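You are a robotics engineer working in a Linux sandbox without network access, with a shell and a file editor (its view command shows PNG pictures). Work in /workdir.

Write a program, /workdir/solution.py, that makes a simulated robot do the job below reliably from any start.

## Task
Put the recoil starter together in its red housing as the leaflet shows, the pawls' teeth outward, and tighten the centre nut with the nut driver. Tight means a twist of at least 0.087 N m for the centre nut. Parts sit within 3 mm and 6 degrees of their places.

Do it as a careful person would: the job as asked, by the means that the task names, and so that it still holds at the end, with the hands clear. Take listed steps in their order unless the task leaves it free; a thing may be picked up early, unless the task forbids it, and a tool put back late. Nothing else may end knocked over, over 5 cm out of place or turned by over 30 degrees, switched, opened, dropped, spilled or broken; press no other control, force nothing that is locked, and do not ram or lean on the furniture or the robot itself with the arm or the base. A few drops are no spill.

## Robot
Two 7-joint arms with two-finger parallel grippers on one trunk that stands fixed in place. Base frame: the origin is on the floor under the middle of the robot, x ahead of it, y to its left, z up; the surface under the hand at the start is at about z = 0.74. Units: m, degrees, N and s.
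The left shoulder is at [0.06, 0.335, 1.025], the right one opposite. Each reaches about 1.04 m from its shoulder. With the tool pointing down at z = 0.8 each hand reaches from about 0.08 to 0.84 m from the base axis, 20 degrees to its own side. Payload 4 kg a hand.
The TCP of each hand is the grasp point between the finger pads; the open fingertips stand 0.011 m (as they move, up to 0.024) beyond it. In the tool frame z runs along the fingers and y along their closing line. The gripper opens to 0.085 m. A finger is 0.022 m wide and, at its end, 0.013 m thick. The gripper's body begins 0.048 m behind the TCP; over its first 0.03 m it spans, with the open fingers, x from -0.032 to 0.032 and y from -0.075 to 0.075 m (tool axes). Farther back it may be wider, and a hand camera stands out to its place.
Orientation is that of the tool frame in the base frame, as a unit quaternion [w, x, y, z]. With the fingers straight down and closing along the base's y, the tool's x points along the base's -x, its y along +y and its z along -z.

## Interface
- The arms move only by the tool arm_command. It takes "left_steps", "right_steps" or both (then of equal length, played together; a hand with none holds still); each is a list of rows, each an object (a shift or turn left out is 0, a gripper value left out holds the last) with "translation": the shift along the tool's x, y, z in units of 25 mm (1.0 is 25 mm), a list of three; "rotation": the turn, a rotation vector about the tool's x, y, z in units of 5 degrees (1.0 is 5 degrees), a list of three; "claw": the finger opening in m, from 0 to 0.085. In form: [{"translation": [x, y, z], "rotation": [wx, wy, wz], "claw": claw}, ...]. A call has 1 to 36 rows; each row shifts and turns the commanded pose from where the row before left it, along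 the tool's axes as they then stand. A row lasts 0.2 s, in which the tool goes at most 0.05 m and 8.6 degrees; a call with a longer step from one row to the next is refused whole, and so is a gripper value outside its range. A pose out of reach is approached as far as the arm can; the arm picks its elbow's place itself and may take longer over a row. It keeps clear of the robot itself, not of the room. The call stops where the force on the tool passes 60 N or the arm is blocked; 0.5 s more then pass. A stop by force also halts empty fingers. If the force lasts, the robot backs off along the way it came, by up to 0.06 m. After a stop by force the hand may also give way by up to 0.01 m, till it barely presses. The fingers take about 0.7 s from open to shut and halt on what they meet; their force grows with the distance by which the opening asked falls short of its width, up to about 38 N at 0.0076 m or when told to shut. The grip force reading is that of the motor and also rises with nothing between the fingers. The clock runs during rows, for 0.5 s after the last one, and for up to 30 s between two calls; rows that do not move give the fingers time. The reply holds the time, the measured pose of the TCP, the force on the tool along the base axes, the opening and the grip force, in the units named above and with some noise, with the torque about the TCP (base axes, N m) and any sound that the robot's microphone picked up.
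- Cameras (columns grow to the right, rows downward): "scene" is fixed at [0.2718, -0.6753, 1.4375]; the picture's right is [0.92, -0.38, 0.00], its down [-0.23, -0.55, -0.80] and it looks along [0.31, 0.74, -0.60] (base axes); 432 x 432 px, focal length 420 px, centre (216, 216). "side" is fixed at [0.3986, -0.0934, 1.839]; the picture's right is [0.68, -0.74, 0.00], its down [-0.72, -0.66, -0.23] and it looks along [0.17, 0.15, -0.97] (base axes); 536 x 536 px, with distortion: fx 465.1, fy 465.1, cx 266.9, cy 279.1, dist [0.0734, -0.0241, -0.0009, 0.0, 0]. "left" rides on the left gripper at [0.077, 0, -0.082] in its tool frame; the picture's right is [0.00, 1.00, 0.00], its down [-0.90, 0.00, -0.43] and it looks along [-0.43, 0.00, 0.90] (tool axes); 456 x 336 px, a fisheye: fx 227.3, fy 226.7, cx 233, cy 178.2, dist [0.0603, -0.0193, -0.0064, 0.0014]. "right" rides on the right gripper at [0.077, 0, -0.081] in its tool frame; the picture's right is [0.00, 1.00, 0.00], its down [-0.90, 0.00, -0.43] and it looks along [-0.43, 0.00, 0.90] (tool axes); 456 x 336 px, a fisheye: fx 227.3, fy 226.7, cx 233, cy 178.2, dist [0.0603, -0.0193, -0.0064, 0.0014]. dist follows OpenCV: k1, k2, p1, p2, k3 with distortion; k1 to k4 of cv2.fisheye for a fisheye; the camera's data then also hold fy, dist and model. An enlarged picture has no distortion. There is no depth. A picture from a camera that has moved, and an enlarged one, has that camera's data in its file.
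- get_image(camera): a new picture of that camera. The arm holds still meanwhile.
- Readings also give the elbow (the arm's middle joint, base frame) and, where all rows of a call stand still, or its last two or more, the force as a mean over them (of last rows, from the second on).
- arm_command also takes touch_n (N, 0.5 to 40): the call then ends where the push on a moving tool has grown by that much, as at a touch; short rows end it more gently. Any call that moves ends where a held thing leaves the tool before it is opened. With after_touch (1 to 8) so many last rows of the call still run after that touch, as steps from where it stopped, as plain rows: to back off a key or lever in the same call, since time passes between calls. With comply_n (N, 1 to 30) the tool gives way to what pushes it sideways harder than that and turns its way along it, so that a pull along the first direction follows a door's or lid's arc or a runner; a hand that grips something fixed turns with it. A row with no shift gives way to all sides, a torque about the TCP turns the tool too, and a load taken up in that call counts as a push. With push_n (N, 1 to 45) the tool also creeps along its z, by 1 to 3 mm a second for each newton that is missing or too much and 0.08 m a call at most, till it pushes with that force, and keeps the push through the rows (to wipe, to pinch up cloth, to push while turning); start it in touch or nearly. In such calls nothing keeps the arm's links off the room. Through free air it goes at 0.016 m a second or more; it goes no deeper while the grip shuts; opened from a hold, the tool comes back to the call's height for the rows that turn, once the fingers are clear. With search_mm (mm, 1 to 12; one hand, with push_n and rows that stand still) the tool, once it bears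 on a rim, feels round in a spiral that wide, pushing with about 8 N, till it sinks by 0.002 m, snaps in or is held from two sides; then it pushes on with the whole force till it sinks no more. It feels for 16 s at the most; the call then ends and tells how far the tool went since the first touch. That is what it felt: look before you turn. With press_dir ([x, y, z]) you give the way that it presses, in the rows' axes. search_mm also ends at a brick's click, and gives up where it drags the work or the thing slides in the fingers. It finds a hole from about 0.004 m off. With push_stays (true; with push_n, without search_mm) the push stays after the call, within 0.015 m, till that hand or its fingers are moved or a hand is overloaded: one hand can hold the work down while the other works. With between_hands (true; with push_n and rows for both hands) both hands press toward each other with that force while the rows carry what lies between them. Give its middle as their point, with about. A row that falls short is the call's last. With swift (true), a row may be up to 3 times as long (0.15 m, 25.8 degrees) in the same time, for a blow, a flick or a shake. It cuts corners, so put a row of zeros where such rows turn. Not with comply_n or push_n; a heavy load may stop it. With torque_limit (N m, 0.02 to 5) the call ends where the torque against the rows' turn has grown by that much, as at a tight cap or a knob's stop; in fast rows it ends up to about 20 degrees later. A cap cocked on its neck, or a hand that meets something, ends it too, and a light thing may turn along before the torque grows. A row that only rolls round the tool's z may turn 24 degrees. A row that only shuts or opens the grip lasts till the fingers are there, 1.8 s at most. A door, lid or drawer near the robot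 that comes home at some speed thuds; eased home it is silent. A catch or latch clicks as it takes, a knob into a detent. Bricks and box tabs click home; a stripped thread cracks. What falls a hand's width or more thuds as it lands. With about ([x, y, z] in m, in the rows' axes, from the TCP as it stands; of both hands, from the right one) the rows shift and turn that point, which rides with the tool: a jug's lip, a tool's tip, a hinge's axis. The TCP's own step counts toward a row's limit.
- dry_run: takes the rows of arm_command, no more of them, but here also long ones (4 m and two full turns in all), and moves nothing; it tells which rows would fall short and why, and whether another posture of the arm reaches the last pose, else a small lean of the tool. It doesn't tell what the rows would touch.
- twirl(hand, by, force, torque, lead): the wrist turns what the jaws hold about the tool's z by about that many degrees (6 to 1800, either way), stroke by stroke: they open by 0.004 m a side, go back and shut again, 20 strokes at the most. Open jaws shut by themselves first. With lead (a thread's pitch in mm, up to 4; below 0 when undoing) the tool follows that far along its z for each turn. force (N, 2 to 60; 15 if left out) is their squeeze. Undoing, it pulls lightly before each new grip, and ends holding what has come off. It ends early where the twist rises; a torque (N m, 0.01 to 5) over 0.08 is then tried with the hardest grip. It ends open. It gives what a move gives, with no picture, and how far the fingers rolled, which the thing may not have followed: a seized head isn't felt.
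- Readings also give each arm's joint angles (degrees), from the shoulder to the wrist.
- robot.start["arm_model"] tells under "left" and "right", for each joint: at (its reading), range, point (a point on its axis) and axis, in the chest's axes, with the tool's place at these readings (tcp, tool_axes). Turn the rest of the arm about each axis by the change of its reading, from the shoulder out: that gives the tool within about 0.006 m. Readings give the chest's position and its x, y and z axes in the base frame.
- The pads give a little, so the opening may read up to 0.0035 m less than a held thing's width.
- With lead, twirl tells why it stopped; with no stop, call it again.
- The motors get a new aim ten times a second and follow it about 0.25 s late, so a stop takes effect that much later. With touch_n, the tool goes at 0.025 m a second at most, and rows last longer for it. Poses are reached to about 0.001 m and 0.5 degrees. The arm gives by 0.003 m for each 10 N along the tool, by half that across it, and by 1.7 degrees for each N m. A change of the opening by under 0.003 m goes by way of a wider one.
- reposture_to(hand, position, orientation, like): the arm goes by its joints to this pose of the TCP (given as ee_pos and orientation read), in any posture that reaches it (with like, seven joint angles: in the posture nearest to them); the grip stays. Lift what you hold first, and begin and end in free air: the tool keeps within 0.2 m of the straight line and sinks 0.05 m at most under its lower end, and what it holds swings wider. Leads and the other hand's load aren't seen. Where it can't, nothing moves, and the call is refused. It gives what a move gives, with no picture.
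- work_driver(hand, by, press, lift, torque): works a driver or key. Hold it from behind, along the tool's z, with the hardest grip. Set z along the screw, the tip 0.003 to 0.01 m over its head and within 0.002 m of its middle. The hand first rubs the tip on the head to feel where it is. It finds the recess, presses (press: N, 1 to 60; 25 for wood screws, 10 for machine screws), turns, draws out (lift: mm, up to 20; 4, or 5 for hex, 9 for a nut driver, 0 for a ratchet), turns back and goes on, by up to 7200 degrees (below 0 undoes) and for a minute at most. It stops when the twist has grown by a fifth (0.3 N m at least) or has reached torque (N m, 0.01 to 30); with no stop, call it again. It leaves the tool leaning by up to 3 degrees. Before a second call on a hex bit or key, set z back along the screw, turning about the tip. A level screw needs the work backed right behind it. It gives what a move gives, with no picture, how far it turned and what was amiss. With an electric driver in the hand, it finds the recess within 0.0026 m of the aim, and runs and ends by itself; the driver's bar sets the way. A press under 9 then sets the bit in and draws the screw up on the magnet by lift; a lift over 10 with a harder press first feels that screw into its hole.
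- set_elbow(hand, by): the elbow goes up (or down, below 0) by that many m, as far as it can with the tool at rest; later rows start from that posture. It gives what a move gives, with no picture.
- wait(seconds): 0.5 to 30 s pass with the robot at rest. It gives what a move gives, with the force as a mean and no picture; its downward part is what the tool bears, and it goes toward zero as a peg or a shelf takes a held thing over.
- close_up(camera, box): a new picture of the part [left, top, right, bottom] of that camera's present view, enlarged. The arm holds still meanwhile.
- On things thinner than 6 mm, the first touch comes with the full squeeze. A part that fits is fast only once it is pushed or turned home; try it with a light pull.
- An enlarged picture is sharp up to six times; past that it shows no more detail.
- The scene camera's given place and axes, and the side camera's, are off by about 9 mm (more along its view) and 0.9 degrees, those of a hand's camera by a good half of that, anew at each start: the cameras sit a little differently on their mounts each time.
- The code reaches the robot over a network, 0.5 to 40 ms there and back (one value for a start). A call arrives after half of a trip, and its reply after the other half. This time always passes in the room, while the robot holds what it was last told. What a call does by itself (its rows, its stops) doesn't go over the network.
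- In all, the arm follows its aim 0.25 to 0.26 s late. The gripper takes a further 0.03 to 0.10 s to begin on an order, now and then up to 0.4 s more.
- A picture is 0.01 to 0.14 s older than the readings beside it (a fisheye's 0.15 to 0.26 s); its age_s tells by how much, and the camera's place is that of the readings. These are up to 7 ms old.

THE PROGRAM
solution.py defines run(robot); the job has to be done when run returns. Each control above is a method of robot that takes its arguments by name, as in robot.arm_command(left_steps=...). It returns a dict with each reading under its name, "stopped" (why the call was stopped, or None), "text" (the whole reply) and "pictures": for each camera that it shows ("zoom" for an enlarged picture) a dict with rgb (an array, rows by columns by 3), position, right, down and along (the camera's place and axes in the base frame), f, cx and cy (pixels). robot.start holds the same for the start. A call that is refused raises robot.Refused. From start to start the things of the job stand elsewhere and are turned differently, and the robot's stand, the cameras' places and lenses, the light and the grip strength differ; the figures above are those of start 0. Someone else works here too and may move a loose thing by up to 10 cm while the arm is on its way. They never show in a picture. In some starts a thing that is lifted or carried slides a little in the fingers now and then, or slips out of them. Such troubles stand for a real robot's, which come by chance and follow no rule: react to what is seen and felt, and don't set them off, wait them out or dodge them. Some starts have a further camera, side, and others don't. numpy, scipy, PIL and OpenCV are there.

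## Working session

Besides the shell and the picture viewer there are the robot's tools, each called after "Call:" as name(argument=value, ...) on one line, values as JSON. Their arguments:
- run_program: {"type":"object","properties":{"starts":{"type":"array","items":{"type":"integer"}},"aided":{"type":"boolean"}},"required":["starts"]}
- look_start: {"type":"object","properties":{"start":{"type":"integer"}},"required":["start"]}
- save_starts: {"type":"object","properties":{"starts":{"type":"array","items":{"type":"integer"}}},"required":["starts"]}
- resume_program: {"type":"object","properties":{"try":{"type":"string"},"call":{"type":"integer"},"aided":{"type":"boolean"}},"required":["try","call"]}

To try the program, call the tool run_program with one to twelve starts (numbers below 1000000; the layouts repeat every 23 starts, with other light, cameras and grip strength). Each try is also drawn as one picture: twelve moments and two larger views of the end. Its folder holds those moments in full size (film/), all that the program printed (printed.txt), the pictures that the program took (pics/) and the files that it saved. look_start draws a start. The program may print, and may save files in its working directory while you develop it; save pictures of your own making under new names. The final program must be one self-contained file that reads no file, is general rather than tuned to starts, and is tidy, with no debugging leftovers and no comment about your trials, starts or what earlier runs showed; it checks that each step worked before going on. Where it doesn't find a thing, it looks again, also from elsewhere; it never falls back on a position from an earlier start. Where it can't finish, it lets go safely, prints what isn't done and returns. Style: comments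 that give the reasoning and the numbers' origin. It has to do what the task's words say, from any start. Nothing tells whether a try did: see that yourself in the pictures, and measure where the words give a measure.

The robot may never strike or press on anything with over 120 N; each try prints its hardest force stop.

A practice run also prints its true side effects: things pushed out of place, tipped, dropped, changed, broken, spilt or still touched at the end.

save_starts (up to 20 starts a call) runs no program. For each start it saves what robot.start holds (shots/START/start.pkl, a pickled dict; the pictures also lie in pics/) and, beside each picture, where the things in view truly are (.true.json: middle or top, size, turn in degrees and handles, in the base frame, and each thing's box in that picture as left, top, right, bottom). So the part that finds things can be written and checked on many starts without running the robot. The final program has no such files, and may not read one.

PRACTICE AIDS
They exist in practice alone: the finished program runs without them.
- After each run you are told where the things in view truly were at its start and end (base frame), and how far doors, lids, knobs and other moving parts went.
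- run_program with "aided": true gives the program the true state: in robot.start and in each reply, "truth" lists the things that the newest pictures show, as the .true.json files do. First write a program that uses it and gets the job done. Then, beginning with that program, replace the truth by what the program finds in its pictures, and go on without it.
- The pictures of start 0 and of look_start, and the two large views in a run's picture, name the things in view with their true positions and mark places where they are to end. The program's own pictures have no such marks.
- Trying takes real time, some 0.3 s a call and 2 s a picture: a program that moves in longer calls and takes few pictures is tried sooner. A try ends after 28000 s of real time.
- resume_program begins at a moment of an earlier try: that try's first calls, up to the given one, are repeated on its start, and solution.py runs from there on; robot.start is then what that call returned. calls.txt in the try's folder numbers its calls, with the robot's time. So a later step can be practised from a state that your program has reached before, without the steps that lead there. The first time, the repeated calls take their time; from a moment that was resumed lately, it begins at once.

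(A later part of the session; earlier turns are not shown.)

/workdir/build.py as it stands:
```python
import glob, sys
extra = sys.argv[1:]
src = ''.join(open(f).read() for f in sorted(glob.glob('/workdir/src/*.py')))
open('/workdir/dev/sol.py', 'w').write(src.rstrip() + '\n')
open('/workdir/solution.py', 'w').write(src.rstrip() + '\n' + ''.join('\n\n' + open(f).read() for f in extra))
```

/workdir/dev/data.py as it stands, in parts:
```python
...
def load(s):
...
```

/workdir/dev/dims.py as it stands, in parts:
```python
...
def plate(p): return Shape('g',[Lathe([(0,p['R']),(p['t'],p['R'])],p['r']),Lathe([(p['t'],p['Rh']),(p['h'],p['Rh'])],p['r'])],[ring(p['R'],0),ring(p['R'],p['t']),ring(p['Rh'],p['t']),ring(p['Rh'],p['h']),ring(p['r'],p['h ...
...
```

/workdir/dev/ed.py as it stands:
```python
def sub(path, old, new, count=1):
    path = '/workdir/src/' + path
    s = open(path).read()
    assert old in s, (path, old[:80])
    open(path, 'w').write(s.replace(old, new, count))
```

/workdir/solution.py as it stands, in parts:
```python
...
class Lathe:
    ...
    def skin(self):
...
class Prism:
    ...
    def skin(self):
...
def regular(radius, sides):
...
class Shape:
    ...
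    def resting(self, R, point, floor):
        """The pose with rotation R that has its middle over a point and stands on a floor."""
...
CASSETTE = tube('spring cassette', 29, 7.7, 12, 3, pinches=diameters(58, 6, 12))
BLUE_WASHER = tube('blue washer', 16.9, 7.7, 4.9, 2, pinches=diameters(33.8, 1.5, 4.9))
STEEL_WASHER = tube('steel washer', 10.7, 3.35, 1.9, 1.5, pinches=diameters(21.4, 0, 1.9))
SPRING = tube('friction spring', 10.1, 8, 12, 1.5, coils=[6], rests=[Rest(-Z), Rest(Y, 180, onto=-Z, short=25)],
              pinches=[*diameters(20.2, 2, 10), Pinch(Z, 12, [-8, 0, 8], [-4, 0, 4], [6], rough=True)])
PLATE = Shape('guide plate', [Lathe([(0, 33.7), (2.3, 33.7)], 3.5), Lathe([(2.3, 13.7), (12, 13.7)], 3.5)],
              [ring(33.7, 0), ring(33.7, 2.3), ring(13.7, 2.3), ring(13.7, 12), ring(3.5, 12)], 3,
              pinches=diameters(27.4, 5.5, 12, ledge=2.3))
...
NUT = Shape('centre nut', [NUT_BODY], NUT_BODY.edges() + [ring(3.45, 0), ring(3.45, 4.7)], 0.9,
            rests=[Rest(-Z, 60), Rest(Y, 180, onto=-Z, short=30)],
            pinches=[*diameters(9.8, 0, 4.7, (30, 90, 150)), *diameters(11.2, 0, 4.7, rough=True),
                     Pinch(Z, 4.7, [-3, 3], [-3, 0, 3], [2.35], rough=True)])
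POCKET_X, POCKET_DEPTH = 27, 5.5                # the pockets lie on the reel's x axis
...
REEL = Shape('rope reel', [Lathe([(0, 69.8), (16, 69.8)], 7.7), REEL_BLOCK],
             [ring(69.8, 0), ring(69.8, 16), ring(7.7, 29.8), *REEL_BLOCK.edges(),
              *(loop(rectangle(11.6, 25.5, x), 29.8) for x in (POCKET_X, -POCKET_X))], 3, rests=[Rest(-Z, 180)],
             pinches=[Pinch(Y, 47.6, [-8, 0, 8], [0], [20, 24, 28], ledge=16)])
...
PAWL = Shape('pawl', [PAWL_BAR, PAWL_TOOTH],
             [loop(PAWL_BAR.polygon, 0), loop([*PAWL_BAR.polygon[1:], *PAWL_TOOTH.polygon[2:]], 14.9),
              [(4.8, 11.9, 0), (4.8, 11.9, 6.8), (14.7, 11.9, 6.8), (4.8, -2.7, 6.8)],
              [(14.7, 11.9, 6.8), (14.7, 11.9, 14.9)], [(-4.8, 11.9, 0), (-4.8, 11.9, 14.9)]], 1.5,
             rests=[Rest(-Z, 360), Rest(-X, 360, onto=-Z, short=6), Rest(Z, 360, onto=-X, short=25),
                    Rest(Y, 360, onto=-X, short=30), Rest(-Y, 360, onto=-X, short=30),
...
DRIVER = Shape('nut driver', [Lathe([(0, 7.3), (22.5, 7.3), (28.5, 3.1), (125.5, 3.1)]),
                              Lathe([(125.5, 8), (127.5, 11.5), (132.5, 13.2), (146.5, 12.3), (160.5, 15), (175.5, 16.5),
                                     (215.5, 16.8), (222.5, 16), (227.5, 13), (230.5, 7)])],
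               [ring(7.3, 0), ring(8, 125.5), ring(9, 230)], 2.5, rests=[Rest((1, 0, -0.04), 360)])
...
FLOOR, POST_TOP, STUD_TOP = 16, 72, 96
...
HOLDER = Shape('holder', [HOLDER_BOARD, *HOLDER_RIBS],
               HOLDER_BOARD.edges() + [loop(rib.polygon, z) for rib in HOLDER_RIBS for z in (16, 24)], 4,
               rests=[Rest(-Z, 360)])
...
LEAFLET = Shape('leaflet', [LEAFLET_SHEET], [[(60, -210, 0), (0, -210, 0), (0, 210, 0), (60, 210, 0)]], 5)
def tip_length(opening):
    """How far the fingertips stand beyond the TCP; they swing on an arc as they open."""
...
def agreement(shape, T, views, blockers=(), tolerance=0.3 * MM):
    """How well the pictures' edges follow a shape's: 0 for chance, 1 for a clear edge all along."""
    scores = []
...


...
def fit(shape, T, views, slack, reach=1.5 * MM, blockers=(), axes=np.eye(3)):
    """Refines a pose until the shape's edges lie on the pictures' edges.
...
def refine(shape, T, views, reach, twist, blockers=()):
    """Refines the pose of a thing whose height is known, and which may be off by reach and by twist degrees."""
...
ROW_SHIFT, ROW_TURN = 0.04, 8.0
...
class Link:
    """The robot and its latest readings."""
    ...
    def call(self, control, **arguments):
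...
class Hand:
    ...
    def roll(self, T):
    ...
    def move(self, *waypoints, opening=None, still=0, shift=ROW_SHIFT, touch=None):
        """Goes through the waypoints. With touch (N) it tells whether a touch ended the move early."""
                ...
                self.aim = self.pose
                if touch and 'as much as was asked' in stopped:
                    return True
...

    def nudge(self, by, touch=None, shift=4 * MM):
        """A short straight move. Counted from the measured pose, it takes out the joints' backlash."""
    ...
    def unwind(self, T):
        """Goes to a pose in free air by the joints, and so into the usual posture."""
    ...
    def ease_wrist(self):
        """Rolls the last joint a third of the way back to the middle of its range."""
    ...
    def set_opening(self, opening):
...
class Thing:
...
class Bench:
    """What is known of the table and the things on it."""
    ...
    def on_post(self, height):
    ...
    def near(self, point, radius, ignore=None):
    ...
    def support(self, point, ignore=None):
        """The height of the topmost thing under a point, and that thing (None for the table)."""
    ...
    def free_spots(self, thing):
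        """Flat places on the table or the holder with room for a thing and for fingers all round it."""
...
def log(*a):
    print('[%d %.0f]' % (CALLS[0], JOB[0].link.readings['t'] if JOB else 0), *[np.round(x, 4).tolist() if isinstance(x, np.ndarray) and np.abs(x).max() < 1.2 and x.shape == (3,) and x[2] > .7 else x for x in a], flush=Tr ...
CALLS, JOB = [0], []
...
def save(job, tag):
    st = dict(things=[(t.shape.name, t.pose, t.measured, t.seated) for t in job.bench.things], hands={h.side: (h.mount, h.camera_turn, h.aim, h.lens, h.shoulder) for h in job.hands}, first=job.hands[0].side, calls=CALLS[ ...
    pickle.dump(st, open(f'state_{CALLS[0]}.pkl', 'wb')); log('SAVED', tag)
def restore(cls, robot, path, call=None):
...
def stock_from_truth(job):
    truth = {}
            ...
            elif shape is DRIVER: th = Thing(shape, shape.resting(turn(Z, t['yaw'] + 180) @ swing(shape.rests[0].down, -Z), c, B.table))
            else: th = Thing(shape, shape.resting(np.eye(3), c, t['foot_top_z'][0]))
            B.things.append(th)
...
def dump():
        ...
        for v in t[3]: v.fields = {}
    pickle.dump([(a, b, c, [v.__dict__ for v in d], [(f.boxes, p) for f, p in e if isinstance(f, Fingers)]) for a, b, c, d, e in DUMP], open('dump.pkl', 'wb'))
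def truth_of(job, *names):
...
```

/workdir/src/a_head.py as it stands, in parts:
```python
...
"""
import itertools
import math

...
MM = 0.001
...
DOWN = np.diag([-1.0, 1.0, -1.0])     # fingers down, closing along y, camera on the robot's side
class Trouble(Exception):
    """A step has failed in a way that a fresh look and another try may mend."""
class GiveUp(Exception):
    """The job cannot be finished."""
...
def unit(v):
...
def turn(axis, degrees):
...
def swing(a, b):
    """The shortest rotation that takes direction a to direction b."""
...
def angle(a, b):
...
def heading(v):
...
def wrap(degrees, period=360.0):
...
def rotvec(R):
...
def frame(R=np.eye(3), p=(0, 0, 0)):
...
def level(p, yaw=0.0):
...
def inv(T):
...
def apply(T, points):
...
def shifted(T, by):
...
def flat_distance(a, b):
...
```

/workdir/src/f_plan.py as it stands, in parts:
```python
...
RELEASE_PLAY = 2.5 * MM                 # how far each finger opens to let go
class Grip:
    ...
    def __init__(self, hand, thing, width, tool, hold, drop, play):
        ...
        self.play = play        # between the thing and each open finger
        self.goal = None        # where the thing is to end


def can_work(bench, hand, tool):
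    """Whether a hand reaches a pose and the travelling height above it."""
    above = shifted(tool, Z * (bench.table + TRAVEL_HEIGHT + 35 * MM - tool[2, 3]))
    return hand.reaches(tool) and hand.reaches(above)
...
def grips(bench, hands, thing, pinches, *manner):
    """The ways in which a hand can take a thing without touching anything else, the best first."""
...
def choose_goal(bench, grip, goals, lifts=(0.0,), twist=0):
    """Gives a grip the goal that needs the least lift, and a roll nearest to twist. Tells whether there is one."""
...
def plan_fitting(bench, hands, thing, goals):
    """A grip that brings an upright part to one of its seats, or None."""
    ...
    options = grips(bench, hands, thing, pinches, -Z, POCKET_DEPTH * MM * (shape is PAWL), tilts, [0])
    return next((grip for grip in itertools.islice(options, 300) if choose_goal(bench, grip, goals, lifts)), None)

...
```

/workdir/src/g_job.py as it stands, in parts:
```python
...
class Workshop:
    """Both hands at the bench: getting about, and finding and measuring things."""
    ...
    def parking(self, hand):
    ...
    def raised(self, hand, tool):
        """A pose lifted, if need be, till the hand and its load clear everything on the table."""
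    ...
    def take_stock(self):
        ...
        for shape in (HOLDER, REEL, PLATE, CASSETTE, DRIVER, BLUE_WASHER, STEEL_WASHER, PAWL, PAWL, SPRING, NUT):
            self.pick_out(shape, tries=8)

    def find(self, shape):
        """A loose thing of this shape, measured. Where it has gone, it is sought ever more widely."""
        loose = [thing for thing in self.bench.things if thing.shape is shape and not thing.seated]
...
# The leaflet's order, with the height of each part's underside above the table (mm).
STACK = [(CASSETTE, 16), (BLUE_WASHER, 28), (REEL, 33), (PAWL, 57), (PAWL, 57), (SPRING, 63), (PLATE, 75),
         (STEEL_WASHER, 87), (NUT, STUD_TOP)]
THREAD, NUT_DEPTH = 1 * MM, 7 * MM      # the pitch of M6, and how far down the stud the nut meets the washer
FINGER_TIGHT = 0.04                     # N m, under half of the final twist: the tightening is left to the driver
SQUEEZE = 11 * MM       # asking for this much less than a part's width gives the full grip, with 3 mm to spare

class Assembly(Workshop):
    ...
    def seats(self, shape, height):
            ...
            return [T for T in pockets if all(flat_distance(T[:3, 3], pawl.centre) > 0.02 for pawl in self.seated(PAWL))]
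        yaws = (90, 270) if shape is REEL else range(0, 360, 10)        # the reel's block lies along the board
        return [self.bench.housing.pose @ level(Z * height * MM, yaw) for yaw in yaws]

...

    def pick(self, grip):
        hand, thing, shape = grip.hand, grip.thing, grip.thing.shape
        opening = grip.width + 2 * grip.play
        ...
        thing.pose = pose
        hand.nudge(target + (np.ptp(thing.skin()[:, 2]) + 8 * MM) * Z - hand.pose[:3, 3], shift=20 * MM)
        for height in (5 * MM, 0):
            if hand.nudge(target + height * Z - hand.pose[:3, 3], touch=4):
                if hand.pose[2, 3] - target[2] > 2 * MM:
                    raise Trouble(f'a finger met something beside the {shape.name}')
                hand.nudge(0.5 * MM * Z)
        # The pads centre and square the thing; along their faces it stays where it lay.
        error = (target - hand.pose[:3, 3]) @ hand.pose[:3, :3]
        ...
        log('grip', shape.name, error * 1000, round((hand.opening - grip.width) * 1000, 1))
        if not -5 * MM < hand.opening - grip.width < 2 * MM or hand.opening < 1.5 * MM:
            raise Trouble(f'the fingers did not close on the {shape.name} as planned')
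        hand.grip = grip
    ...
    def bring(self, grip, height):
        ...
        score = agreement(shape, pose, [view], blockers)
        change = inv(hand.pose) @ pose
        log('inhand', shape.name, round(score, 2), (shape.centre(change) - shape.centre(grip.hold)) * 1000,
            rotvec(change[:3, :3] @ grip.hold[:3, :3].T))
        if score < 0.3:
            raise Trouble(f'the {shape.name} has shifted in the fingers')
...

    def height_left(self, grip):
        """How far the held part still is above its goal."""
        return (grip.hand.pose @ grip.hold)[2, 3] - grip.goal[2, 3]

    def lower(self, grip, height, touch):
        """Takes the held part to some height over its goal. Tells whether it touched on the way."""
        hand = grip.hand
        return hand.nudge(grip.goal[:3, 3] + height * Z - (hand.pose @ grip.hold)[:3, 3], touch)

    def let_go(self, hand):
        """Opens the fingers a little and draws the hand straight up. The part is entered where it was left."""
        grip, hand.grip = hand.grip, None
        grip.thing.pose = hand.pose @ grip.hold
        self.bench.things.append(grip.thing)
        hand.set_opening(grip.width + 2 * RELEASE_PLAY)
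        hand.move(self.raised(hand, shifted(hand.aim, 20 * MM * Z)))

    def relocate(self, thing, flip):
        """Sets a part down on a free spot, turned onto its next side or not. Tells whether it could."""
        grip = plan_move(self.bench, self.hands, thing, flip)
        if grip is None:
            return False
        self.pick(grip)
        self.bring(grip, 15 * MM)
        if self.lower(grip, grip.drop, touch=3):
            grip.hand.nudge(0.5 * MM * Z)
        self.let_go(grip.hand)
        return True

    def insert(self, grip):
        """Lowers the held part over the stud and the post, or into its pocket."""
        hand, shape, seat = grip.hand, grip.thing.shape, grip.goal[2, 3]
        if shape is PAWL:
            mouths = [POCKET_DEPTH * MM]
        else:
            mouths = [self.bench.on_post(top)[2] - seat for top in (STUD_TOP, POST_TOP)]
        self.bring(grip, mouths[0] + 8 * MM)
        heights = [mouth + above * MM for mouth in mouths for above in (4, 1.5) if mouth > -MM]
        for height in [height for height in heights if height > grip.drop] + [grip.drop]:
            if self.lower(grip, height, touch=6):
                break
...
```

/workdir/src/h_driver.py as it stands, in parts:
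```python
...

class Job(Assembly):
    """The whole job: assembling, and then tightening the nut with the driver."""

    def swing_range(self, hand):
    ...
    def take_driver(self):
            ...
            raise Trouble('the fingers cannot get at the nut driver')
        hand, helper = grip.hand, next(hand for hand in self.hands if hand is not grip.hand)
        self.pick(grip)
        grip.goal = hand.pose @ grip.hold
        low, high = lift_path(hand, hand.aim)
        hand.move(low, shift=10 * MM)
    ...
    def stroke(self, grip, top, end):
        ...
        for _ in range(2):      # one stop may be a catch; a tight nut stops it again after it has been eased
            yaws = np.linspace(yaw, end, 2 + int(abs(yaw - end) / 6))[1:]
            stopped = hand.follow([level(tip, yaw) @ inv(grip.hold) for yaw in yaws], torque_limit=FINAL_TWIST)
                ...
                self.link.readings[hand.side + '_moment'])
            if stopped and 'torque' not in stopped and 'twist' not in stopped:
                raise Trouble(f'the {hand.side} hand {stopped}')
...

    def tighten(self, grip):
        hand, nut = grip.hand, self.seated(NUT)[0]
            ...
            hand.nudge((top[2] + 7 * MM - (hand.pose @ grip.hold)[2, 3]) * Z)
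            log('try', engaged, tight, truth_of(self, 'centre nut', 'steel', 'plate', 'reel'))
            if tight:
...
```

Call:
resume_program(try="034_start0", call=270, aided=true)

```text
start 0: the program ran to its end; ended at 420 s after 3 calls; force stops 0; side effects: none; picture: runs/035_start0/film.png
truly, at the start (base frame, m): spring cassette middle [0.786, 0.215, 0.746], turned -82.0 degrees; blue thrust washer middle [0.606, -0.195, 0.766], turned -96.0 degrees; rope reel middle [0.55, 0.326, 0.755], turned 129.0 degrees; orange pawl middle [0.548, -0.09, 0.747], turned -138.0 degrees; orange pawl middle [0.467, -0.045, 0.759], turned 25.0 degrees; friction spring middle [0.722, -0.149, 0.746], turned -138.0 degrees; guide plate middle [0.745, -0.275, 0.746], turned -115.0 degrees; steel washer middle [0.599, -0.255, 0.765], turned -96.0 degrees; starter parts holder middle [0.55, -0.25, 0.752], turned -96.0 degrees
truly, at the end (base frame, m): rope reel middle [0.555, 0.05, 0.788], turned 90.0 degrees; orange pawl middle [0.554, 0.018, 0.805], turned -90.0 degrees; orange pawl middle [0.555, 0.083, 0.805], turned 90.0 degrees; guide plate middle [0.555, 0.049, 0.821], turned -90.0 degrees; steel washer middle [0.555, 0.049, 0.828], turned -54.0 degrees; nut driver middle [0.726, 0.018, 0.755], turned -102.0 degrees; starter parts holder middle [0.55, -0.25, 0.752], turned -96.0 degrees
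t: 418.6
left_ee_pos: [0.4189, 0.5005, 1.0466]
left_orientation: [0.002, -0.534, 0.845, 0.0]
left_contact_force: [-0.6, 1.1, -0.1]
left_moment: [0.0, 0.0, -0.01]
left_grip_width: 0.0849
left_finger_force: 0.1
left_joint angles: [-5.8, 12.8, 25.1, 92.7, -5.6, 75.5, 147.2]
left_elbow: [0.1549, 0.3461, 1.4345]
right_ee_pos: [0.4364, 0.0192, 0.8534]
right_orientation: [-0.009, 0.48, 0.877, 0.01]
right_contact_force: [0.1, -0.1, -0.6]
right_moment: [-0.01, 0.03, 0.01]
right_grip_width: 0.0177
right_finger_force: 0.1
right_joint angles: [6.2, 64.3, -77.6, 87.9, 62.9, 78.2, 33.9]
right_elbow: [0.4361, -0.2986, 1.2138]
right joints allow a turn about the tool's z of: [300.0, -150.0]
chest position: 
[-118.78  -30.57   17.27] 0.0177 [ 0.1 -0.1 -0.6] 99.61744689897773
t: 419.6
left_ee_pos: [0.4189, 0.5005, 1.0466]
left_orientation: [0.002, -0.534, 0.845, 0.0]
left_contact_force: [-0.6, 0.1, 0.5]
left_mean force: [0.16, -0.2, -0.1]
left_moment: [0.0, -0.01, -0.03]
left_grip_width: 0.0849
left_finger_force: 0.0
left_joint angles: [-5.8, 12.8, 25.1, 92.7, -5.6, 75.5, 147.2]
left_elbow: [0.1549, 0.3461, 1.4345]
right_ee_pos: [0.4366, 0.0193, 0.8538]
right_orientati
[]
```

```bash
cd /workdir/dev; python3 - <<'E'
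from ed import sub
import re
s = open('/workdir/src/g_job.py').read()
a = s.index('    def height_left(self, grip):')
new = '''    def height_left(self, grip):
        """How far the held part still is above its goal."""
        return (grip.hand.pose @ grip.hold)[2, 3] - grip.goal[2, 3]

    def lower(self, grip, height, touch, aside=(0, 0)):
        """Takes the held part to some height over its goal. Tells whether it touched on the way."""
        hand = grip.hand
        return hand.nudge(grip.goal[:3, 3] + (*aside, height) - (hand.pose @ grip.hold)[:3, 3], touch)

    def let_go(self, hand):
        """Opens the fingers a little and draws the hand straight up. The part is entered where it was left."""
        grip, hand.grip = hand.grip, None
        grip.thing.pose = hand.pose @ grip.hold
        self.bench.things.append(grip.thing)
        hand.set_opening(grip.width + 2 * RELEASE_PLAY)
        hand.move(self.raised(hand, shifted(hand.aim, 20 * MM * Z)))

    def set_down(self, grip):
        if not self.lower(grip, grip.drop, touch=3):
            self.lower(grip, grip.drop - MM, touch=3)
        grip.hand.nudge(0.5 * MM * Z)
        self.let_go(grip.hand)

    def relocate(self, thing, flip):
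        """Sets a part down on a free spot, turned onto its next side or not. Tells whether it could."""
        grip = plan_move(self.bench, self.hands, thing, flip)
        if grip is None:
            return False
        log('relocate', thing.shape.name, flip, grip.hand.side, grip.goal[:3, 3])
        self.pick(grip)
        self.bring(grip, 15 * MM)
        self.set_down(grip)
        return True

    def insert(self, grip):
        """Lowers the held part over the stud and the post, or into its pocket. Where it catches, it feels round."""
        shape, seat = grip.thing.shape, grip.goal[2, 3]
        if shape is PAWL:
            mouths = [POCKET_DEPTH * MM]
        else:
            mouths = [self.bench.on_post(top)[2] - seat for top in (STUD_TOP, POST_TOP)]
        self.bring(grip, mouths[0] + 8 * MM)
        # Each step corrects the backlash that the one before has shown.
        heights = [mouth + above * MM for mouth in mouths for above in (4, 1.5) if mouth + above * MM > grip.drop]
        for aside in FEELING:
            for height in [*heights, grip.drop]:
                if self.lower(grip, height, 6, aside):
                    break
            left = self.height_left(grip)
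            log('insert', shape.name, aside * 1e3, round(left * 1000, 1), round(grip.drop * 1000, 1), grip.hand.force,
                (grip.hand.pose @ grip.hold)[:2, 3] * 1000 - grip.goal[:2, 3] * 1000)
            if left < grip.drop + 2.5 * MM:
                return
            heights = [left + 2.5 * MM, left + 1.5 * MM] + [height for height in heights if height < left - 3 * MM]
        raise Trouble(f'the {shape.name} does not go in')

    def check_seat(self, thing, goal):
        """Looks at a part in its seat from two sides."""
        shape = thing.shape
        views = self.close_pair(shape.centre(goal), shape.radius + 8 * MM, 15)
        blockers = [(other.shape, other.pose) for other in self.bench.near(goal[:3, 3], 0.02, thing)]
        pose = fit(shape, goal, views, [1.5 * MM, 1.5 * MM, 3 * MM, 3, 3, 5], 2 * MM, blockers)
        score = agreement(shape, pose, views, blockers)
        miss, tilt = pose[:3, 3] - goal[:3, 3], angle(pose[:3, 2], Z)
        log('seat', shape.name, round(score, 2), miss * 1000, round(tilt, 1), round(heading(pose[:3, 0]) - heading(goal[:3, 0]), 1), seen(self, shape))
        if score > 0.5 and np.abs(miss).max() < 2.5 * MM and tilt < 5:
            thing.seated, thing.pose = True, level([*pose[:2, 3], goal[2, 3]], heading(pose[:3, 0]))
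        return thing.seated

    # ---- the nut

    def twirl(self, hand, turns, **options):
        """Turns the nut down with the fingers. Returns the turns made, and whether the twist ended them."""
        reply = self.link.call('twirl', hand=hand.side, by=360 * turns, force=10, lead=THREAD / MM, **options)
        log('twirl', round(turns, 2), tail(reply), (hand.pose[:3, 3] - self.bench.on_post(STUD_TOP)) * 1e3)
        hand.aim = hand.pose
        return reply.get('fingers rolled', 0) / 360, bool(reply['stopped'])

    def look_at_nut(self, nut):
        """Measures how the nut is turned, and (to about 0.7 mm) how far down the stud it is."""
        top = self.bench.on_post(STUD_TOP)
        views = self.close_pair(top - 2 * MM * Z, 14 * MM, 15)
        poses = [fit(NUT, level(top - depth * MM * Z, yaw), views, [0.5 * MM, 0.5 * MM, MM, 0.03, 0.03, 10])
                 for depth in (2, 3.5, 5, 6.5, 8) for yaw in range(0, 60, 15)]
        pose = max(poses, key=lambda T: agreement(NUT, T, views))
        log('nut', round(agreement(NUT, pose, views), 2), (pose[:3, 3] - top) * 1e3, heading(pose[:3, 0]), seen(self, NUT))
        nut.seated = agreement(NUT, pose, views) > 0.45
        if not nut.seated:
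            raise Trouble('the nut is not on the stud')
        nut.pose = level([*top[:2], pose[2, 3]], heading(pose[:3, 0]))
        return top[2] - pose[2, 3]

    def start_nut(self, grip):
        """Starts the held nut on the stud's thread."""
        self.lower(grip, -4 * MM, touch=2)
        self.twirl(grip.hand, 2)
        self.let_go(grip.hand)
        grip.hand.ease_wrist()
        grip.thing.seated = True

    def run_nut_down(self):
        """Takes the started nut by its flats and turns it on. Tells whether it is then finger-tight."""
        if not self.seated(NUT):
            return self.advance(NUT, STUD_TOP)
        nut = self.seated(NUT)[0]
        turns = (NUT_DEPTH - self.look_at_nut(nut)) / THREAD + 1.6      # the stack gives by nearly a turn
        hand = self.hand_for(nut.centre)
        point = nut.pose[:3, 3] + (tip_length(0.01) + MM) * Z
        tools = [frame(nut.pose[:3, :3] @ turn(Z, 60 * k) @ DOWN, point) for k in range(6)]
        self.travel(hand, shifted(min(tools, key=lambda T: abs(hand.roll(T) - 170)), 12 * MM * Z), opening=0.02)
        self.descend(hand, point, [5 * MM, 2 * MM], NUT)
        snug = False
        while turns > 0.1 and not snug:
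            made, stopped = self.twirl(hand, min(turns, 2.5), torque=FINGER_TIGHT)
            turns, snug = turns - max(made, 0.2), stopped and made < 0.1        # a stop counts once it repeats
        hand.nudge(20 * MM * Z, shift=ROW_SHIFT)
        hand.ease_wrist()
        return self.look_at_nut(nut) > NUT_DEPTH - 0.7 * MM and snug

    # ---- the reel

    def true_up_reel(self, offset, tolerance):
        """Tells whether the reel stands at an offset from its place. If not, it is pinched into line by its block."""
        reel = self.seated(REEL)[0]
        views = self.close_pair(reel.centre, 0.075, 15)
        blockers = [(other.shape, other.pose) for other in self.bench.near(reel.centre, 0, reel)]
        reel.pose = refine(REEL, reel.pose, views, 3 * MM, 14, blockers)
        error = wrap(heading(reel.pose[:3, 0]) - heading(self.bench.housing.pose[:3, 1]) - offset, 180)
        log('reel', round(agreement(REEL, reel.pose, views, blockers), 2), round(error + offset, 1), seen(self, REEL))
        if abs(error) < tolerance:
            return True
        # The pads take the last 11 mm of the block, which leaves them 3 mm clear of the guide plate.
        hand, width = self.hand_for(reel.centre), REEL.pinches[0].width
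        tools = [reel.pose @ level(Z * (18 * MM + tip_length(width)), yaw - error) @ frame(DOWN, X * side * 39.5 * MM)
                 for yaw in (0, 180) for side in (1, -1)]
        tool = min(filter(hand.reaches, tools), key=lambda T: abs(hand.roll(T) - 100))
        self.travel(hand, shifted(tool, 30 * MM * Z), opening=width + 2 * (5 + 0.7 * abs(error)) * MM)
        self.descend(hand, tool[:3, 3], [15 * MM, 4 * MM], REEL)
        hand.set_opening(width - SQUEEZE)
        hand.set_opening(width + 10 * MM)
        return False

    # ---- the order of work

    def in_the_way(self, part):
        """Loose things that lie in the housing or on a part."""
        return [thing for thing in self.bench.things if thing.shape.pinches and not thing.seated and thing is not part
                and (flat_distance(thing.centre, self.bench.on_post(0)) < 0.08
                     or self.bench.support(thing.centre, thing)[1] is part)]

    def advance(self, shape, height):
        """Takes the next step toward fitting a part: clears the way, stands it upright, or fits it."""
        part = self.find(shape)
        for thing in self.in_the_way(part)[:1] or ([part] if part.rest.onto is not None else []):
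            thing = self.measure(thing)
            if not (thing.rest.onto is not None and self.relocate(thing, True) or self.relocate(thing, False)):
                raise Trouble(f'the fingers find no room round the {thing.shape.name}')
            return
        grip = plan_fitting(self.bench, self.hands, part, self.seats(shape, height))
        if grip is None:
            if not self.relocate(part, False):
                raise Trouble(f'the fingers find no room round the {shape.name}')
            return
        self.pick(grip)
        self.insert(grip)
        if shape is NUT:
            self.start_nut(grip)
        else:
            self.let_go(grip.hand)
            if not self.check_seat(part, grip.goal):
                raise Trouble(f'the {shape.name} is not in its seat')

    def fit_part(self, shape, height, count):
        """Works toward having count parts of a shape in their seats, and tells whether they are."""
        if len(self.seated(shape)) < count:
            self.advance(shape, height)
        return len(self.seated(shape)) >= count

    def put_aside(self, grip):
        """Gets rid of a held part after a failure, on the nearest free spot."""
        hand, shape = grip.hand, grip.thing.shape
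        hand.move(self.raised(hand, shifted(hand.aim, 5 * MM * Z)))
        if not choose_spot(self.bench, [hand], grip, grip.thing.rest.down, 0):
            raise GiveUp(f'there is no place to put the {shape.name} down')
        self.travel(hand, shifted(grip.goal, 20 * MM * Z) @ inv(grip.hold))
        self.set_down(grip)

    def note_loss(self, grip):
        """Enters a part that has left the fingers under the place where it did, unless it fell into its seat."""
        hand, thing = grip.hand, grip.thing
        hand.grip, pose = None, hand.pose @ grip.hold
        hand.move(self.raised(hand, shifted(hand.aim, 5 * MM * Z)))
        centre = thing.shape.centre(pose)
        thing.pose = thing.shape.resting(pose[:3, :3], centre, self.bench.support(centre)[0])
        self.bench.things.append(thing)
        if grip.fitting and flat_distance(pose[:3, 3], grip.goal[:3, 3]) < 15 * MM:
            if thing.shape is NUT:
                thing.seated = True         # the next look at the stud settles it
            else:
                self.check_seat(thing, grip.goal)

'''
s = s[:a] + new
open('/workdir/src/g_job.py', 'w').write(s)

sub('g_job.py', '''        hand.nudge(target + (np.ptp(thing.skin()[:, 2]) + 8 * MM) * Z - hand.pose[:3, 3], shift=20 * MM)
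        for height in (5 * MM, 0):
            if hand.nudge(target + height * Z - hand.pose[:3, 3], touch=4):
                if hand.pose[2, 3] - target[2] > 2 * MM:
                    raise Trouble(f'a finger met something beside the {shape.name}')
                hand.nudge(0.5 * MM * Z)
''', '''        self.descend(hand, target, [np.ptp(thing.skin()[:, 2]) + 8 * MM, 5 * MM], shape)
''')
sub('g_job.py', '''    def pick(self, grip):
''', '''    def descend(self, hand, point, heights, shape):
        """Lowers the open fingers round a part in steps, each of which corrects the backlash of the one before."""
        hand.nudge(point + heights[0] * Z - hand.pose[:3, 3], shift=20 * MM)
        for height in (*heights[1:], 0):
            if hand.nudge(point + height * Z - hand.pose[:3, 3], touch=4):
                if hand.pose[2, 3] - point[2] > 2 * MM:
                    raise Trouble(f'a finger met something beside the {shape.name}')
                hand.nudge(0.5 * MM * Z)
                return

    def pick(self, grip):
''')
sub('g_job.py', '''        if not -5 * MM < hand.opening - grip.width < 2 * MM or hand.opening < 1.5 * MM:
            raise Trouble''', '''        if not grip.holds() or hand.opening > grip.width + 2 * MM:
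            hand.set_opening(opening)
            raise Trouble''')
sub('g_job.py', '''        change = inv(hand.pose) @ pose
        log('inhand', shape.name, round(score, 2), (shape.centre(change) - shape.centre(grip.hold)) * 1000,
            rotvec(change[:3, :3] @ grip.hold[:3, :3].T))
''', '''        change = inv(hand.pose) @ pose
        log('inhand', shape.name, round(score, 2), (shape.centre(change) - shape.centre(grip.hold)) * 1000,
            rotvec(change[:3, :3] @ grip.hold[:3, :3].T), shape.centre(pose), seen(self, shape))
''')
sub('g_job.py', '''        yaws = (90, 270) if shape is REEL else range(0, 360, 10)        # the reel's block lies along the board
''', '''        # The reel's block lies along the board; it is set a little ahead, as the nut will drag it round.
        yaws = (92, 272) if shape is REEL else range(0, 360, 10)
''')
sub('g_job.py', '''STACK = [(CASSETTE, 16), (BLUE_WASHER, 28), (REEL, 33), (PAWL, 57), (PAWL, 57), (SPRING, 63), (PLATE, 75),
         (STEEL_WASHER, 87), (NUT, STUD_TOP)]
''', '''STACK = [(CASSETTE, 16), (BLUE_WASHER, 28), (REEL, 33), (PAWL, 57), (PAWL, 57), (SPRING, 63), (PLATE, 75),
         (STEEL_WASHER, 87)]
# Where a part is tried next if it catches. The closest fit, the pawl's, leaves 0.9 mm to each side.
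FEELING = np.vstack([np.zeros((2, 2)), regular(0.9, 4), regular(1.8, 8)]) * MM
''')

sub('f_plan.py', '''        self.goal = None        # where the thing is to end
''', '''        self.goal = None        # where the thing is to end
        self.fitting = False    # whether that is its seat

    def holds(self):
        return self.hand.opening > max(self.width - 5 * MM, 1.5 * MM)
''')
s = open('/workdir/src/f_plan.py').read()
a = s.index('    return next((grip for grip in itertools.islice(options, 300)')
s = s[:a] + '''    for grip in itertools.islice(options, 300):
        if choose_goal(bench, grip, goals, lifts):
            grip.fitting = True
            return grip
    return None


def choose_spot(bench, hands, grip, down, twist, spots=None):
    """Gives a grip a goal on a free spot, from where one of the hands can later fit the thing."""
    thing = grip.thing

    def strain(hand, point):        # with the fingers straight down, a hand reaches 0.70 from its shoulder
        return max(0.0, flat_distance(hand.shoulder, point) - 0.67)

    def awkwardness(spot):
        fitting = min(strain(hand, spot) + 3 * strain(hand, bench.on_post(0)) for hand in hands)
        return flat_distance(spot, thing.centre) + 20 * (fitting + strain(grip.hand, spot))

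    for spot in sorted(bench.free_spots(thing) if spots is None else spots, key=awkwardness)[:40:8]:
        goals = [thing.shape.resting(turn(Z, yaw) @ swing(down, -Z), spot, spot[2]) for yaw in range(0, 360, 20)]
        if choose_goal(bench, grip, goals, twist=twist):
            return True
    return False


def plan_move(bench, hands, thing, flip):
    """A grip that sets a thing down on a free spot, as it lies or turned onto its next side; or None."""
    shape, rest = thing.shape, thing.rest
    down, pinches = rest.down, shape.pinches
    if flip:
        axis = unit(np.cross(rest.down, rest.onto))
        down = turn(axis, angle(rest.down, rest.onto) - rest.short) @ rest.down
        pinches = [pinch for pinch in pinches if abs(pinch.axis @ axis) > 0.99]
    spots = list(bench.free_spots(thing))
    tilts = range(-56, 57, 7 if flip else 14)
    for grip in itertools.islice(grips(bench, hands, thing, pinches, down, 0, tilts, [0, 6, -6, 12, -12]), 60):
        if choose_spot(bench, hands, grip, down, 0 if flip else 40, spots):       # its yaw may have been the hindrance
            return grip
    return None

'''
open('/workdir/src/f_plan.py', 'w').write(s)

s = open('/workdir/src/h_driver.py').read()
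s = s.replace('''class Job(Assembly):
    """The whole job: assembling, and then tightening the nut with the driver."""
''', '''class Tightening(Assembly):
    """Tightening the nut with the driver."""

    tight = False
    driver_home = None

    def helper(self, grip):
        return next(hand for hand in self.hands if hand is not grip.hand)
''')
s = s.replace("hand, helper = grip.hand, next(hand for hand in self.hands if hand is not grip.hand)", "hand, helper = grip.hand, self.helper(grip)")
s = s.replace('''        grip.goal = hand.pose @ grip.hold
''', '''        if self.driver_home is None:
            self.driver_home = hand.pose @ grip.hold
        grip.goal = self.driver_home
''')
s = s.replace("2 + int(abs(yaw - end) / 6)", "2 + int(abs(yaw - end) / 8.3)")
s = s.replace('''if stopped and 'torque' not in stopped and 'twist' not in stopped:''', '''if stopped and 'torque grew' not in stopped:''')
a = s.index('    def tighten(self, grip):')
s = s[:a] + '''    def work_nut(self, grip):
        """Sets the driver on the nut and turns it, again and again till the nut is tight."""
        hand, nut = grip.hand, self.seated(NUT)[0]
        first, last = self.swing_range(hand)
        for _ in range(12):
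            self.measure_hold(grip)
            top = apply(nut.pose, NUT.height * Z)
            # The socket's corners lie on the driver's x axis. It starts 10 degrees short of the nut's.
            yaw = first - (first - heading(nut.pose[:3, 0]) - 10) % 60
            engaged = self.engage(grip, top, yaw)
            self.tight = engaged and self.stroke(grip, top, last)
            # A miss most likely means that the corners were out of line, so the next try starts elsewhere.
            yaw = heading((hand.pose @ grip.hold)[:3, 0]) if engaged else yaw + 10
            nut.pose = level(nut.pose[:3, 3] - engaged * THREAD / 6 * Z, yaw)
            hand.nudge((top[2] + 7 * MM - (hand.pose @ grip.hold)[2, 3]) * Z)
            log('try', engaged, self.tight, truth_of(self, 'centre nut', 'steel', 'plate', 'reel'))
            if self.tight:
                return

    def withdraw_helper(self, helper):
        if angle(helper.pose[:3, 2], -Z) > 45:
            helper.move(shifted(helper.aim, 0.05 * Z + 0.1 * helper.sign * Y), self.parking(helper))

    def return_driver(self, grip):
        """Lays the driver down where it was first taken from."""
        hand = grip.hand
        self.withdraw_helper(self.helper(grip))
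        low, high = lift_path(hand, grip.goal @ inv(grip.hold))
        if angle((hand.pose @ grip.hold)[:3, 2], Z) < 70:
            upright = level(self.bench.on_post(STUD_TOP + 42), np.mean(self.swing_range(hand))) @ inv(grip.hold)
            hand.move(shifted(hand.aim, 30 * MM * Z), upright)
        hand.move(high, low)
        self.lower(grip, -4 * MM, touch=3)
        self.let_go(hand)

    def tighten(self):
        """Tells whether the nut is tight and the driver back on the table."""
        if not self.tight:
            self.look_at_nut(self.seated(NUT)[0])
            grip = self.take_driver()
            self.work_nut(grip)
            self.return_driver(grip)
        return self.tight


# ------------------------------------------------------------------------------------------- the whole job

class Job(Tightening):
    def get_ready(self):
        for hand in self.hands:
            hand.unwind(self.parking(hand))
        self.calibrate()
        return True

    def steps(self):
        """What is to be done, in order: a name, and a function that works on it and tells when it is done."""
        yield 'finding the housing', self.get_ready
        yield 'finding the parts', self.take_stock
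        for i, (shape, height) in enumerate(STACK):
            count = STACK[:i + 1].count((shape, height))
            yield f'fitting the {shape.name}', functools.partial(self.fit_part, shape, height, count)
        yield 'running the nut down', self.run_nut_down
        # The driver's strokes drag the reel on by about 4 degrees, and it may end up to 6 from its place.
        yield 'setting the reel ahead', functools.partial(self.true_up_reel, 2.5, 2)
        yield 'tightening the nut', self.tighten
        yield 'lining the reel up', functools.partial(self.true_up_reel, 0, 4.5)

    def recover(self):
        """After a failed step: empties the hands and lifts them, so that the step can begin afresh."""
        for hand in self.hands:
            hand.aim = hand.pose
        for hand in list(self.hands):
            grip = hand.grip
            if grip is None:
                self.withdraw_helper(hand)
                hand.move(self.raised(hand, hand.aim))
            elif not grip.holds():
                self.note_loss(grip)
            elif grip.thing.shape is DRIVER:
                self.return_driver(grip)
            else:
                self.put_aside(grip)

    def persevere(self, step):
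        troubled = False
        for _ in range(12):
            try:
                if troubled:
                    self.recover()
                troubled = False
                if step():
                    return
            except Trouble as trouble:
                print(f'Trying again, as {trouble}.')
                troubled = True
        raise GiveUp('it failed again and again')

    def withdraw(self):
        """Leaves both hands empty and clear of the work, as far as that can be done safely."""
        for _ in range(3):
            try:
                self.recover()
                for hand in self.hands:
                    self.park(hand)
                return
            except (Trouble, GiveUp) as trouble:
                print(f'The hands are not yet clear, as {trouble}.')


def run(robot):
    job = Job(robot)
    steps = list(job.steps())
    try:
        while steps:
            job.persevere(steps[0][1])
            steps.pop(0)
            checkpoint(job, len(steps))
        print('The starter is assembled and its nut is tight.')
    except GiveUp as reason:
        print(f'Gave up, as {reason}. Not done: {", ".join(name for name, _ in steps)}.')
    job.withdraw()
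'''
open('/workdir/src/h_driver.py', 'w').write(s)
sub('a_head.py', 'import itertools\n', 'import functools\nimport itertools\n')
sub('g_job.py', '''            self.pick_out(shape, tries=8)
''', '''            self.pick_out(shape, tries=8)
        log('stock', stock_report(self))
        return True
''')
E
cat > /workdir/dev/harness.py <<'E'
import pickle, os, glob, time, traceback
np.set_printoptions(suppress=True, linewidth=200, precision=2)
CALLS, JOB, LAST = [0], [], {}
LOGFILE = open('log.txt', 'w')
def fmt(x):
    if isinstance(x, np.ndarray) and x.shape == (3,) and np.abs(x).max() < 1.2 and x[2] > .7 and x[0] > .3: return np.round(x, 4).tolist()
    return round(float(x), 4) if isinstance(x, float) else x
def log(*a):
    builtin_print('[%d %.0f]' % (CALLS[0], JOB[0].link.readings['t'] if JOB else 0), *map(fmt, a), flush=True, file=LOGFILE)
import builtins; builtin_print = builtins.print
def print(*a):
    log('!!', *a); builtin_print('[%d]' % CALLS[0], *a, flush=True)
_call = Link.call
def _counted(self, control, **k):
    CALLS[0] += 1
    r = _call(self, control, **k)
    if r.get('truth') is not None and r.get('pictures'): LAST['truth'] = r['truth']
    if r.get('stopped'): log('  stop', control, r['stopped'][:60] if 'as much as was asked' in r['stopped'] else r['stopped'])
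    for key in r:
        if 'sound' in key or 'heard' in key: log('  SOUND', r[key])
    return r
Link.call = _counted
_init = Workshop.__init__
def _init2(self, robot):
    _init(self, robot); JOB.append(self)
Workshop.__init__ = _init2
SH = {v.name: v for v in list(globals().values()) if isinstance(v, Shape)}
TRUE = {HOLDER: 'holder', REEL: 'reel', PLATE: 'plate', CASSETTE: 'cassette', BLUE_WASHER: 'blue', STEEL_WASHER: 'steel', PAWL: 'pawl', SPRING: 'friction', NUT: 'centre nut', DRIVER: 'driver', LEAFLET: 'leaflet'}
def seen(job, shape):
    return [(t['centre'], t['yaw'], t.get('tilt')) for t in LAST.get('truth', []) if TRUE[shape] in t['name']]
def stock_report(job):
    return ''.join('\n      %s %s rest %d' % (t.shape.name, t.centre.round(3).tolist(), t.shape.rests.index(t.rest)) for t in job.bench.things)
def checkpoint(job, left):
    st = dict(things=[(t.shape.name, t.pose, t.measured, t.seated) for t in job.bench.things], hands={h.side: (h.mount, h.camera_turn, h.aim, h.lens, h.shoulder) for h in job.hands}, first=job.hands[0].side, calls=CALLS[0], left=left)
    pickle.dump(st, open(f'state_{CALLS[0]}.pkl', 'wb')); log('CHECKPOINT', left, 'cpu', round(time.process_time()))
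save = checkpoint
def restore(cls, robot, path, call=None):
    st = pickle.load(open(path, 'rb'))
    job = cls.__new__(cls); job.link = Link(robot); job.hands = []; job.wide_views, job.tiles = [], []
    for side in (st['first'], 'left' if st['first'] == 'right' else 'right'):
        h = Hand.__new__(Hand); h.link, h.side, h.sign, h.grip = job.link, side, 1 if side == 'left' else -1, None
        h.mount, h.camera_turn, h.aim, h.lens, h.shoulder = st['hands'][side]; job.hands.append(h)
    job.bench = Bench(st['things'][0][1])
    for n, T, m, s in st['things'][1:]:
        t = Thing(SH[n], T); t.measured, t.seated = m, s; job.bench.things.append(t)
    CALLS[0] = call or st['calls']; JOB.append(job); job.left = st.get('left')
    if call:
        for h in job.hands: h.aim = h.pose
    return job
def go_on(robot, path):
    job = restore(Job, robot, path)
    steps = list(job.steps())[-job.left:]
    while steps:
        job.persevere(steps.pop(0)[1]); checkpoint(job, len(steps))
    job.withdraw()
def tail(r):
    return {k: v for k, v in r.items() if not k.startswith(('left', 'right', 'chest')) and k not in ('t', 'text', 'truth', 'pictures') and v is not None}
def true(r, name):
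    return [(t['centre'], t['yaw'], t.get('tilt'), t['foot_top_z']) for t in r.get('truth', []) if name in t['name']]
def truth_of(job, *names):
    r = job.link.robot.get_image(camera='scene'); CALLS[0] += 1
    return [(true(r, n)[0][1], true(r, n)[0][3][0]) if true(r, n) else None for n in names]
DUMP = []
def dump():
    for t in DUMP:
        for v in t[3]: v.fields = {}
    pickle.dump([(a, b, c, [v.__dict__ for v in d], [(f.boxes, p) for f, p in e if isinstance(f, Fingers)]) for a, b, c, d, e in DUMP], open('dump.pkl', 'wb'))
E
cd /workdir; python3 build.py dev/harness.py; python3 -m pyflakes solution.py 2>/dev/null | head; cd /tmp && python3 -c "
import runpy; runpy.run_path('/workdir/solution.py'); print('ok')"
```

```text
ok
```

Call:
run_program(starts=[1,4,6], aided=true)

```text
start 1: the program ran to its end; ended at 1534 s after 782 calls; force stops 0; side effects: none; picture: runs/036_start1/film.png
truly, at the start (base frame, m): spring cassette middle [0.736, 0.31, 0.746], turned 110.0 degrees; blue thrust washer middle [0.552, -0.082, 0.766], turned -89.0 degrees; rope reel middle [0.571, 0.352, 0.755], turned 123.0 degrees; orange pawl middle [0.712, -0.044, 0.747], turned -137.0 degrees; orange pawl middle [0.538, 0.155, 0.763], turned -128.0 degrees; friction spring middle [0.466, 0.049, 0.758], turned -16.0 degrees; guide plate middle [0.736, -0.209, 0.746], turned -115.0 degrees; steel washer middle [0.553, -0.142, 0.765], turned -89.0 degrees; centre nut middle [0.413, 0.052, 0.742], turned 137.0 degrees; starter parts holder middle [0.503, -0.142, 0.752], turned -89.0 degrees; nut driver middle [0.728, 0.135, 0.755], turned -80.0 degrees
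truly, at the end (base frame, m): spring cassette middle [0.554, 0.101, 0.762], turned 81.0 degrees; blue thrust washer middle [0.554, 0.101, 0.77], turned -74.0 degrees; rope reel middle [0.554, 0.1, 0.788], turned 85.0 degrees; orange pawl middle [0.558, 0.132, 0.805], turned 85.0 degrees; orange pawl middle [0.551, 0.068, 0.805], turned -96.0 degrees; friction spring middle [0.555, 0.1, 0.808], turned 5.0 degrees; guide plate middle [0.555, 0.101, 0.82], turned -107.0 degrees; steel washer middle [0.555, 0.101, 0.827], turned -50.0 degrees; centre nut middle [0.555, 0.1, 0.83], turned -7.0 degrees
[778] Gave up, as it failed again and again. Not done: lining the reel up.

start 4: the program ran to its end; ended at 1115 s after 515 calls; force stops 0; side effects: none; picture: runs/036_start4/film.png
truly, at the start (base frame, m): spring cassette middle [0.745, 0.377, 0.746], turned -116.0 degrees; blue thrust washer middle [0.622, -0.075, 0.766], turned -86.0 degrees; rope reel middle [0.505, 0.409, 0.755], turned -175.0 degrees; orange pawl middle [0.786, -0.053, 0.744], turned 112.0 degrees; orange pawl middle [0.526, 0.186, 0.763], turned 49.0 degrees; friction spring middle [0.701, -0.113, 0.747], turned -68.0 degrees; guide plate middle [0.736, -0.091, 0.746], turned -168.0 degrees; steel washer middle [0.626, -0.135, 0.765], turned -86.0 degrees; centre nut middle [0.424, -0.194, 0.742], turned 167.0 degrees; starter parts holder middle [0.576, -0.138, 0.752], turned -86.0 degrees; nut driver middle [0.741, 0.201, 0.755], turned -81.0 degrees
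truly, at the end (base frame, m): spring cassette middle [0.555, 0.151, 0.762], turned -135.0 degrees; blue thrust washer middle [0.555, 0.149, 0.77], turned -72.0 degrees; rope reel middle [0.556, 0.15, 0.787], turned 86.0 degrees; orange pawl middle [0.554, 0.119, 0.805], turned -95.0 degrees; orange pawl middle [0.558, 0.183, 0.805], turned 86.0 degrees; friction spring middle [0.554, 0.15, 0.808], turned -30.0 degrees; guide plate middle [0.555, 0.151, 0.82], turned -159.0 degrees; steel washer middle [0.555, 0.15, 0.827], turned -82.0 degrees; centre nut middle [0.555, 0.15, 0.83], turned 63.0 degrees
[102] Trying again, as the pawl has shifted in the fingers.
[511] The starter is assembled and its nut is tight.

start 6: the program ran to its end; ended at 1099 s after 539 calls; force stops 0; side effects: none; picture: runs/036_start6/film.png
truly, at the start (base frame, m): spring cassette middle [0.689, 0.257, 0.746], turned 57.0 degrees; blue thrust washer middle [0.519, -0.213, 0.766], turned -83.0 degrees; rope reel middle [0.512, 0.299, 0.755], turned -29.0 degrees; orange pawl middle [0.559, 0.113, 0.759], turned 29.0 degrees; orange pawl middle [0.505, -0.109, 0.759], turned 129.0 degrees; friction spring middle [0.552, -0.133, 0.75], turned -4.0 degrees; guide plate middle [0.636, -0.362, 0.746], turned -13.0 degrees; steel washer middle [0.526, -0.273, 0.765], turned -83.0 degrees; centre nut middle [0.573, -0.415, 0.742], turned 1.0 degrees; starter parts holder middle [0.477, -0.279, 0.752], turned -83.0 degrees
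truly, at the end (base frame, m): spring cassette middle [0.505, 0.0, 0.762], turned 31.0 degrees; blue thrust washer middle [0.505, -0.001, 0.77], turned -63.0 degrees; rope reel middle [0.505, 0.0, 0.788], turned -92.0 degrees; orange pawl middle [0.506, 0.032, 0.805], turned 88.0 degrees; orange pawl middle [0.504, -0.032, 0.805], turned -92.0 degrees; friction spring middle [0.504, 0.001, 0.808], turned -162.0 degrees; guide plate middle [0.505, 0.0, 0.82], turned 13.0 degrees; steel washer middle [0.504, 0.0, 0.827], turned -70.0 degrees; centre nut middle [0.505, 0.0, 0.831], turned 19.0 degrees; starter parts holder middle [0.476, -0.279, 0.752], turned -83.0 degrees
[460] Trying again, as arm_command was refused: row 1 steps farther than a row can; nothing moved.
[475] Trying again, as the fingers cannot get at the nut driver.
[481] Trying again, as the fingers cannot get at the nut driver.
[487] Trying again, as the fingers cannot get at the nut driver.
[493] Trying again, as the fingers cannot get at the nut driver.
[499] Trying again, as the fingers cannot get at the nut driver.
[505] Trying again, as the fingers cannot get at the nut driver.
[511] Trying again, as the fingers cannot get at the nut driver.
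[517] Trying again, as the fingers cannot get at the nut driver.
[523] Trying again, as the fingers cannot get at the nut driver.
[529] Trying again, as the fingers cannot get at the nut driver.
[535] Trying again, as the fingers cannot get at the nut driver.
[535] Gave up, as it failed again and again. Not done: tightening the nut, lining the reel up.
```

```bash
ls /workdir/runs | tail -4
```

```text
035_start0
036_start1
036_start4
036_start6
```

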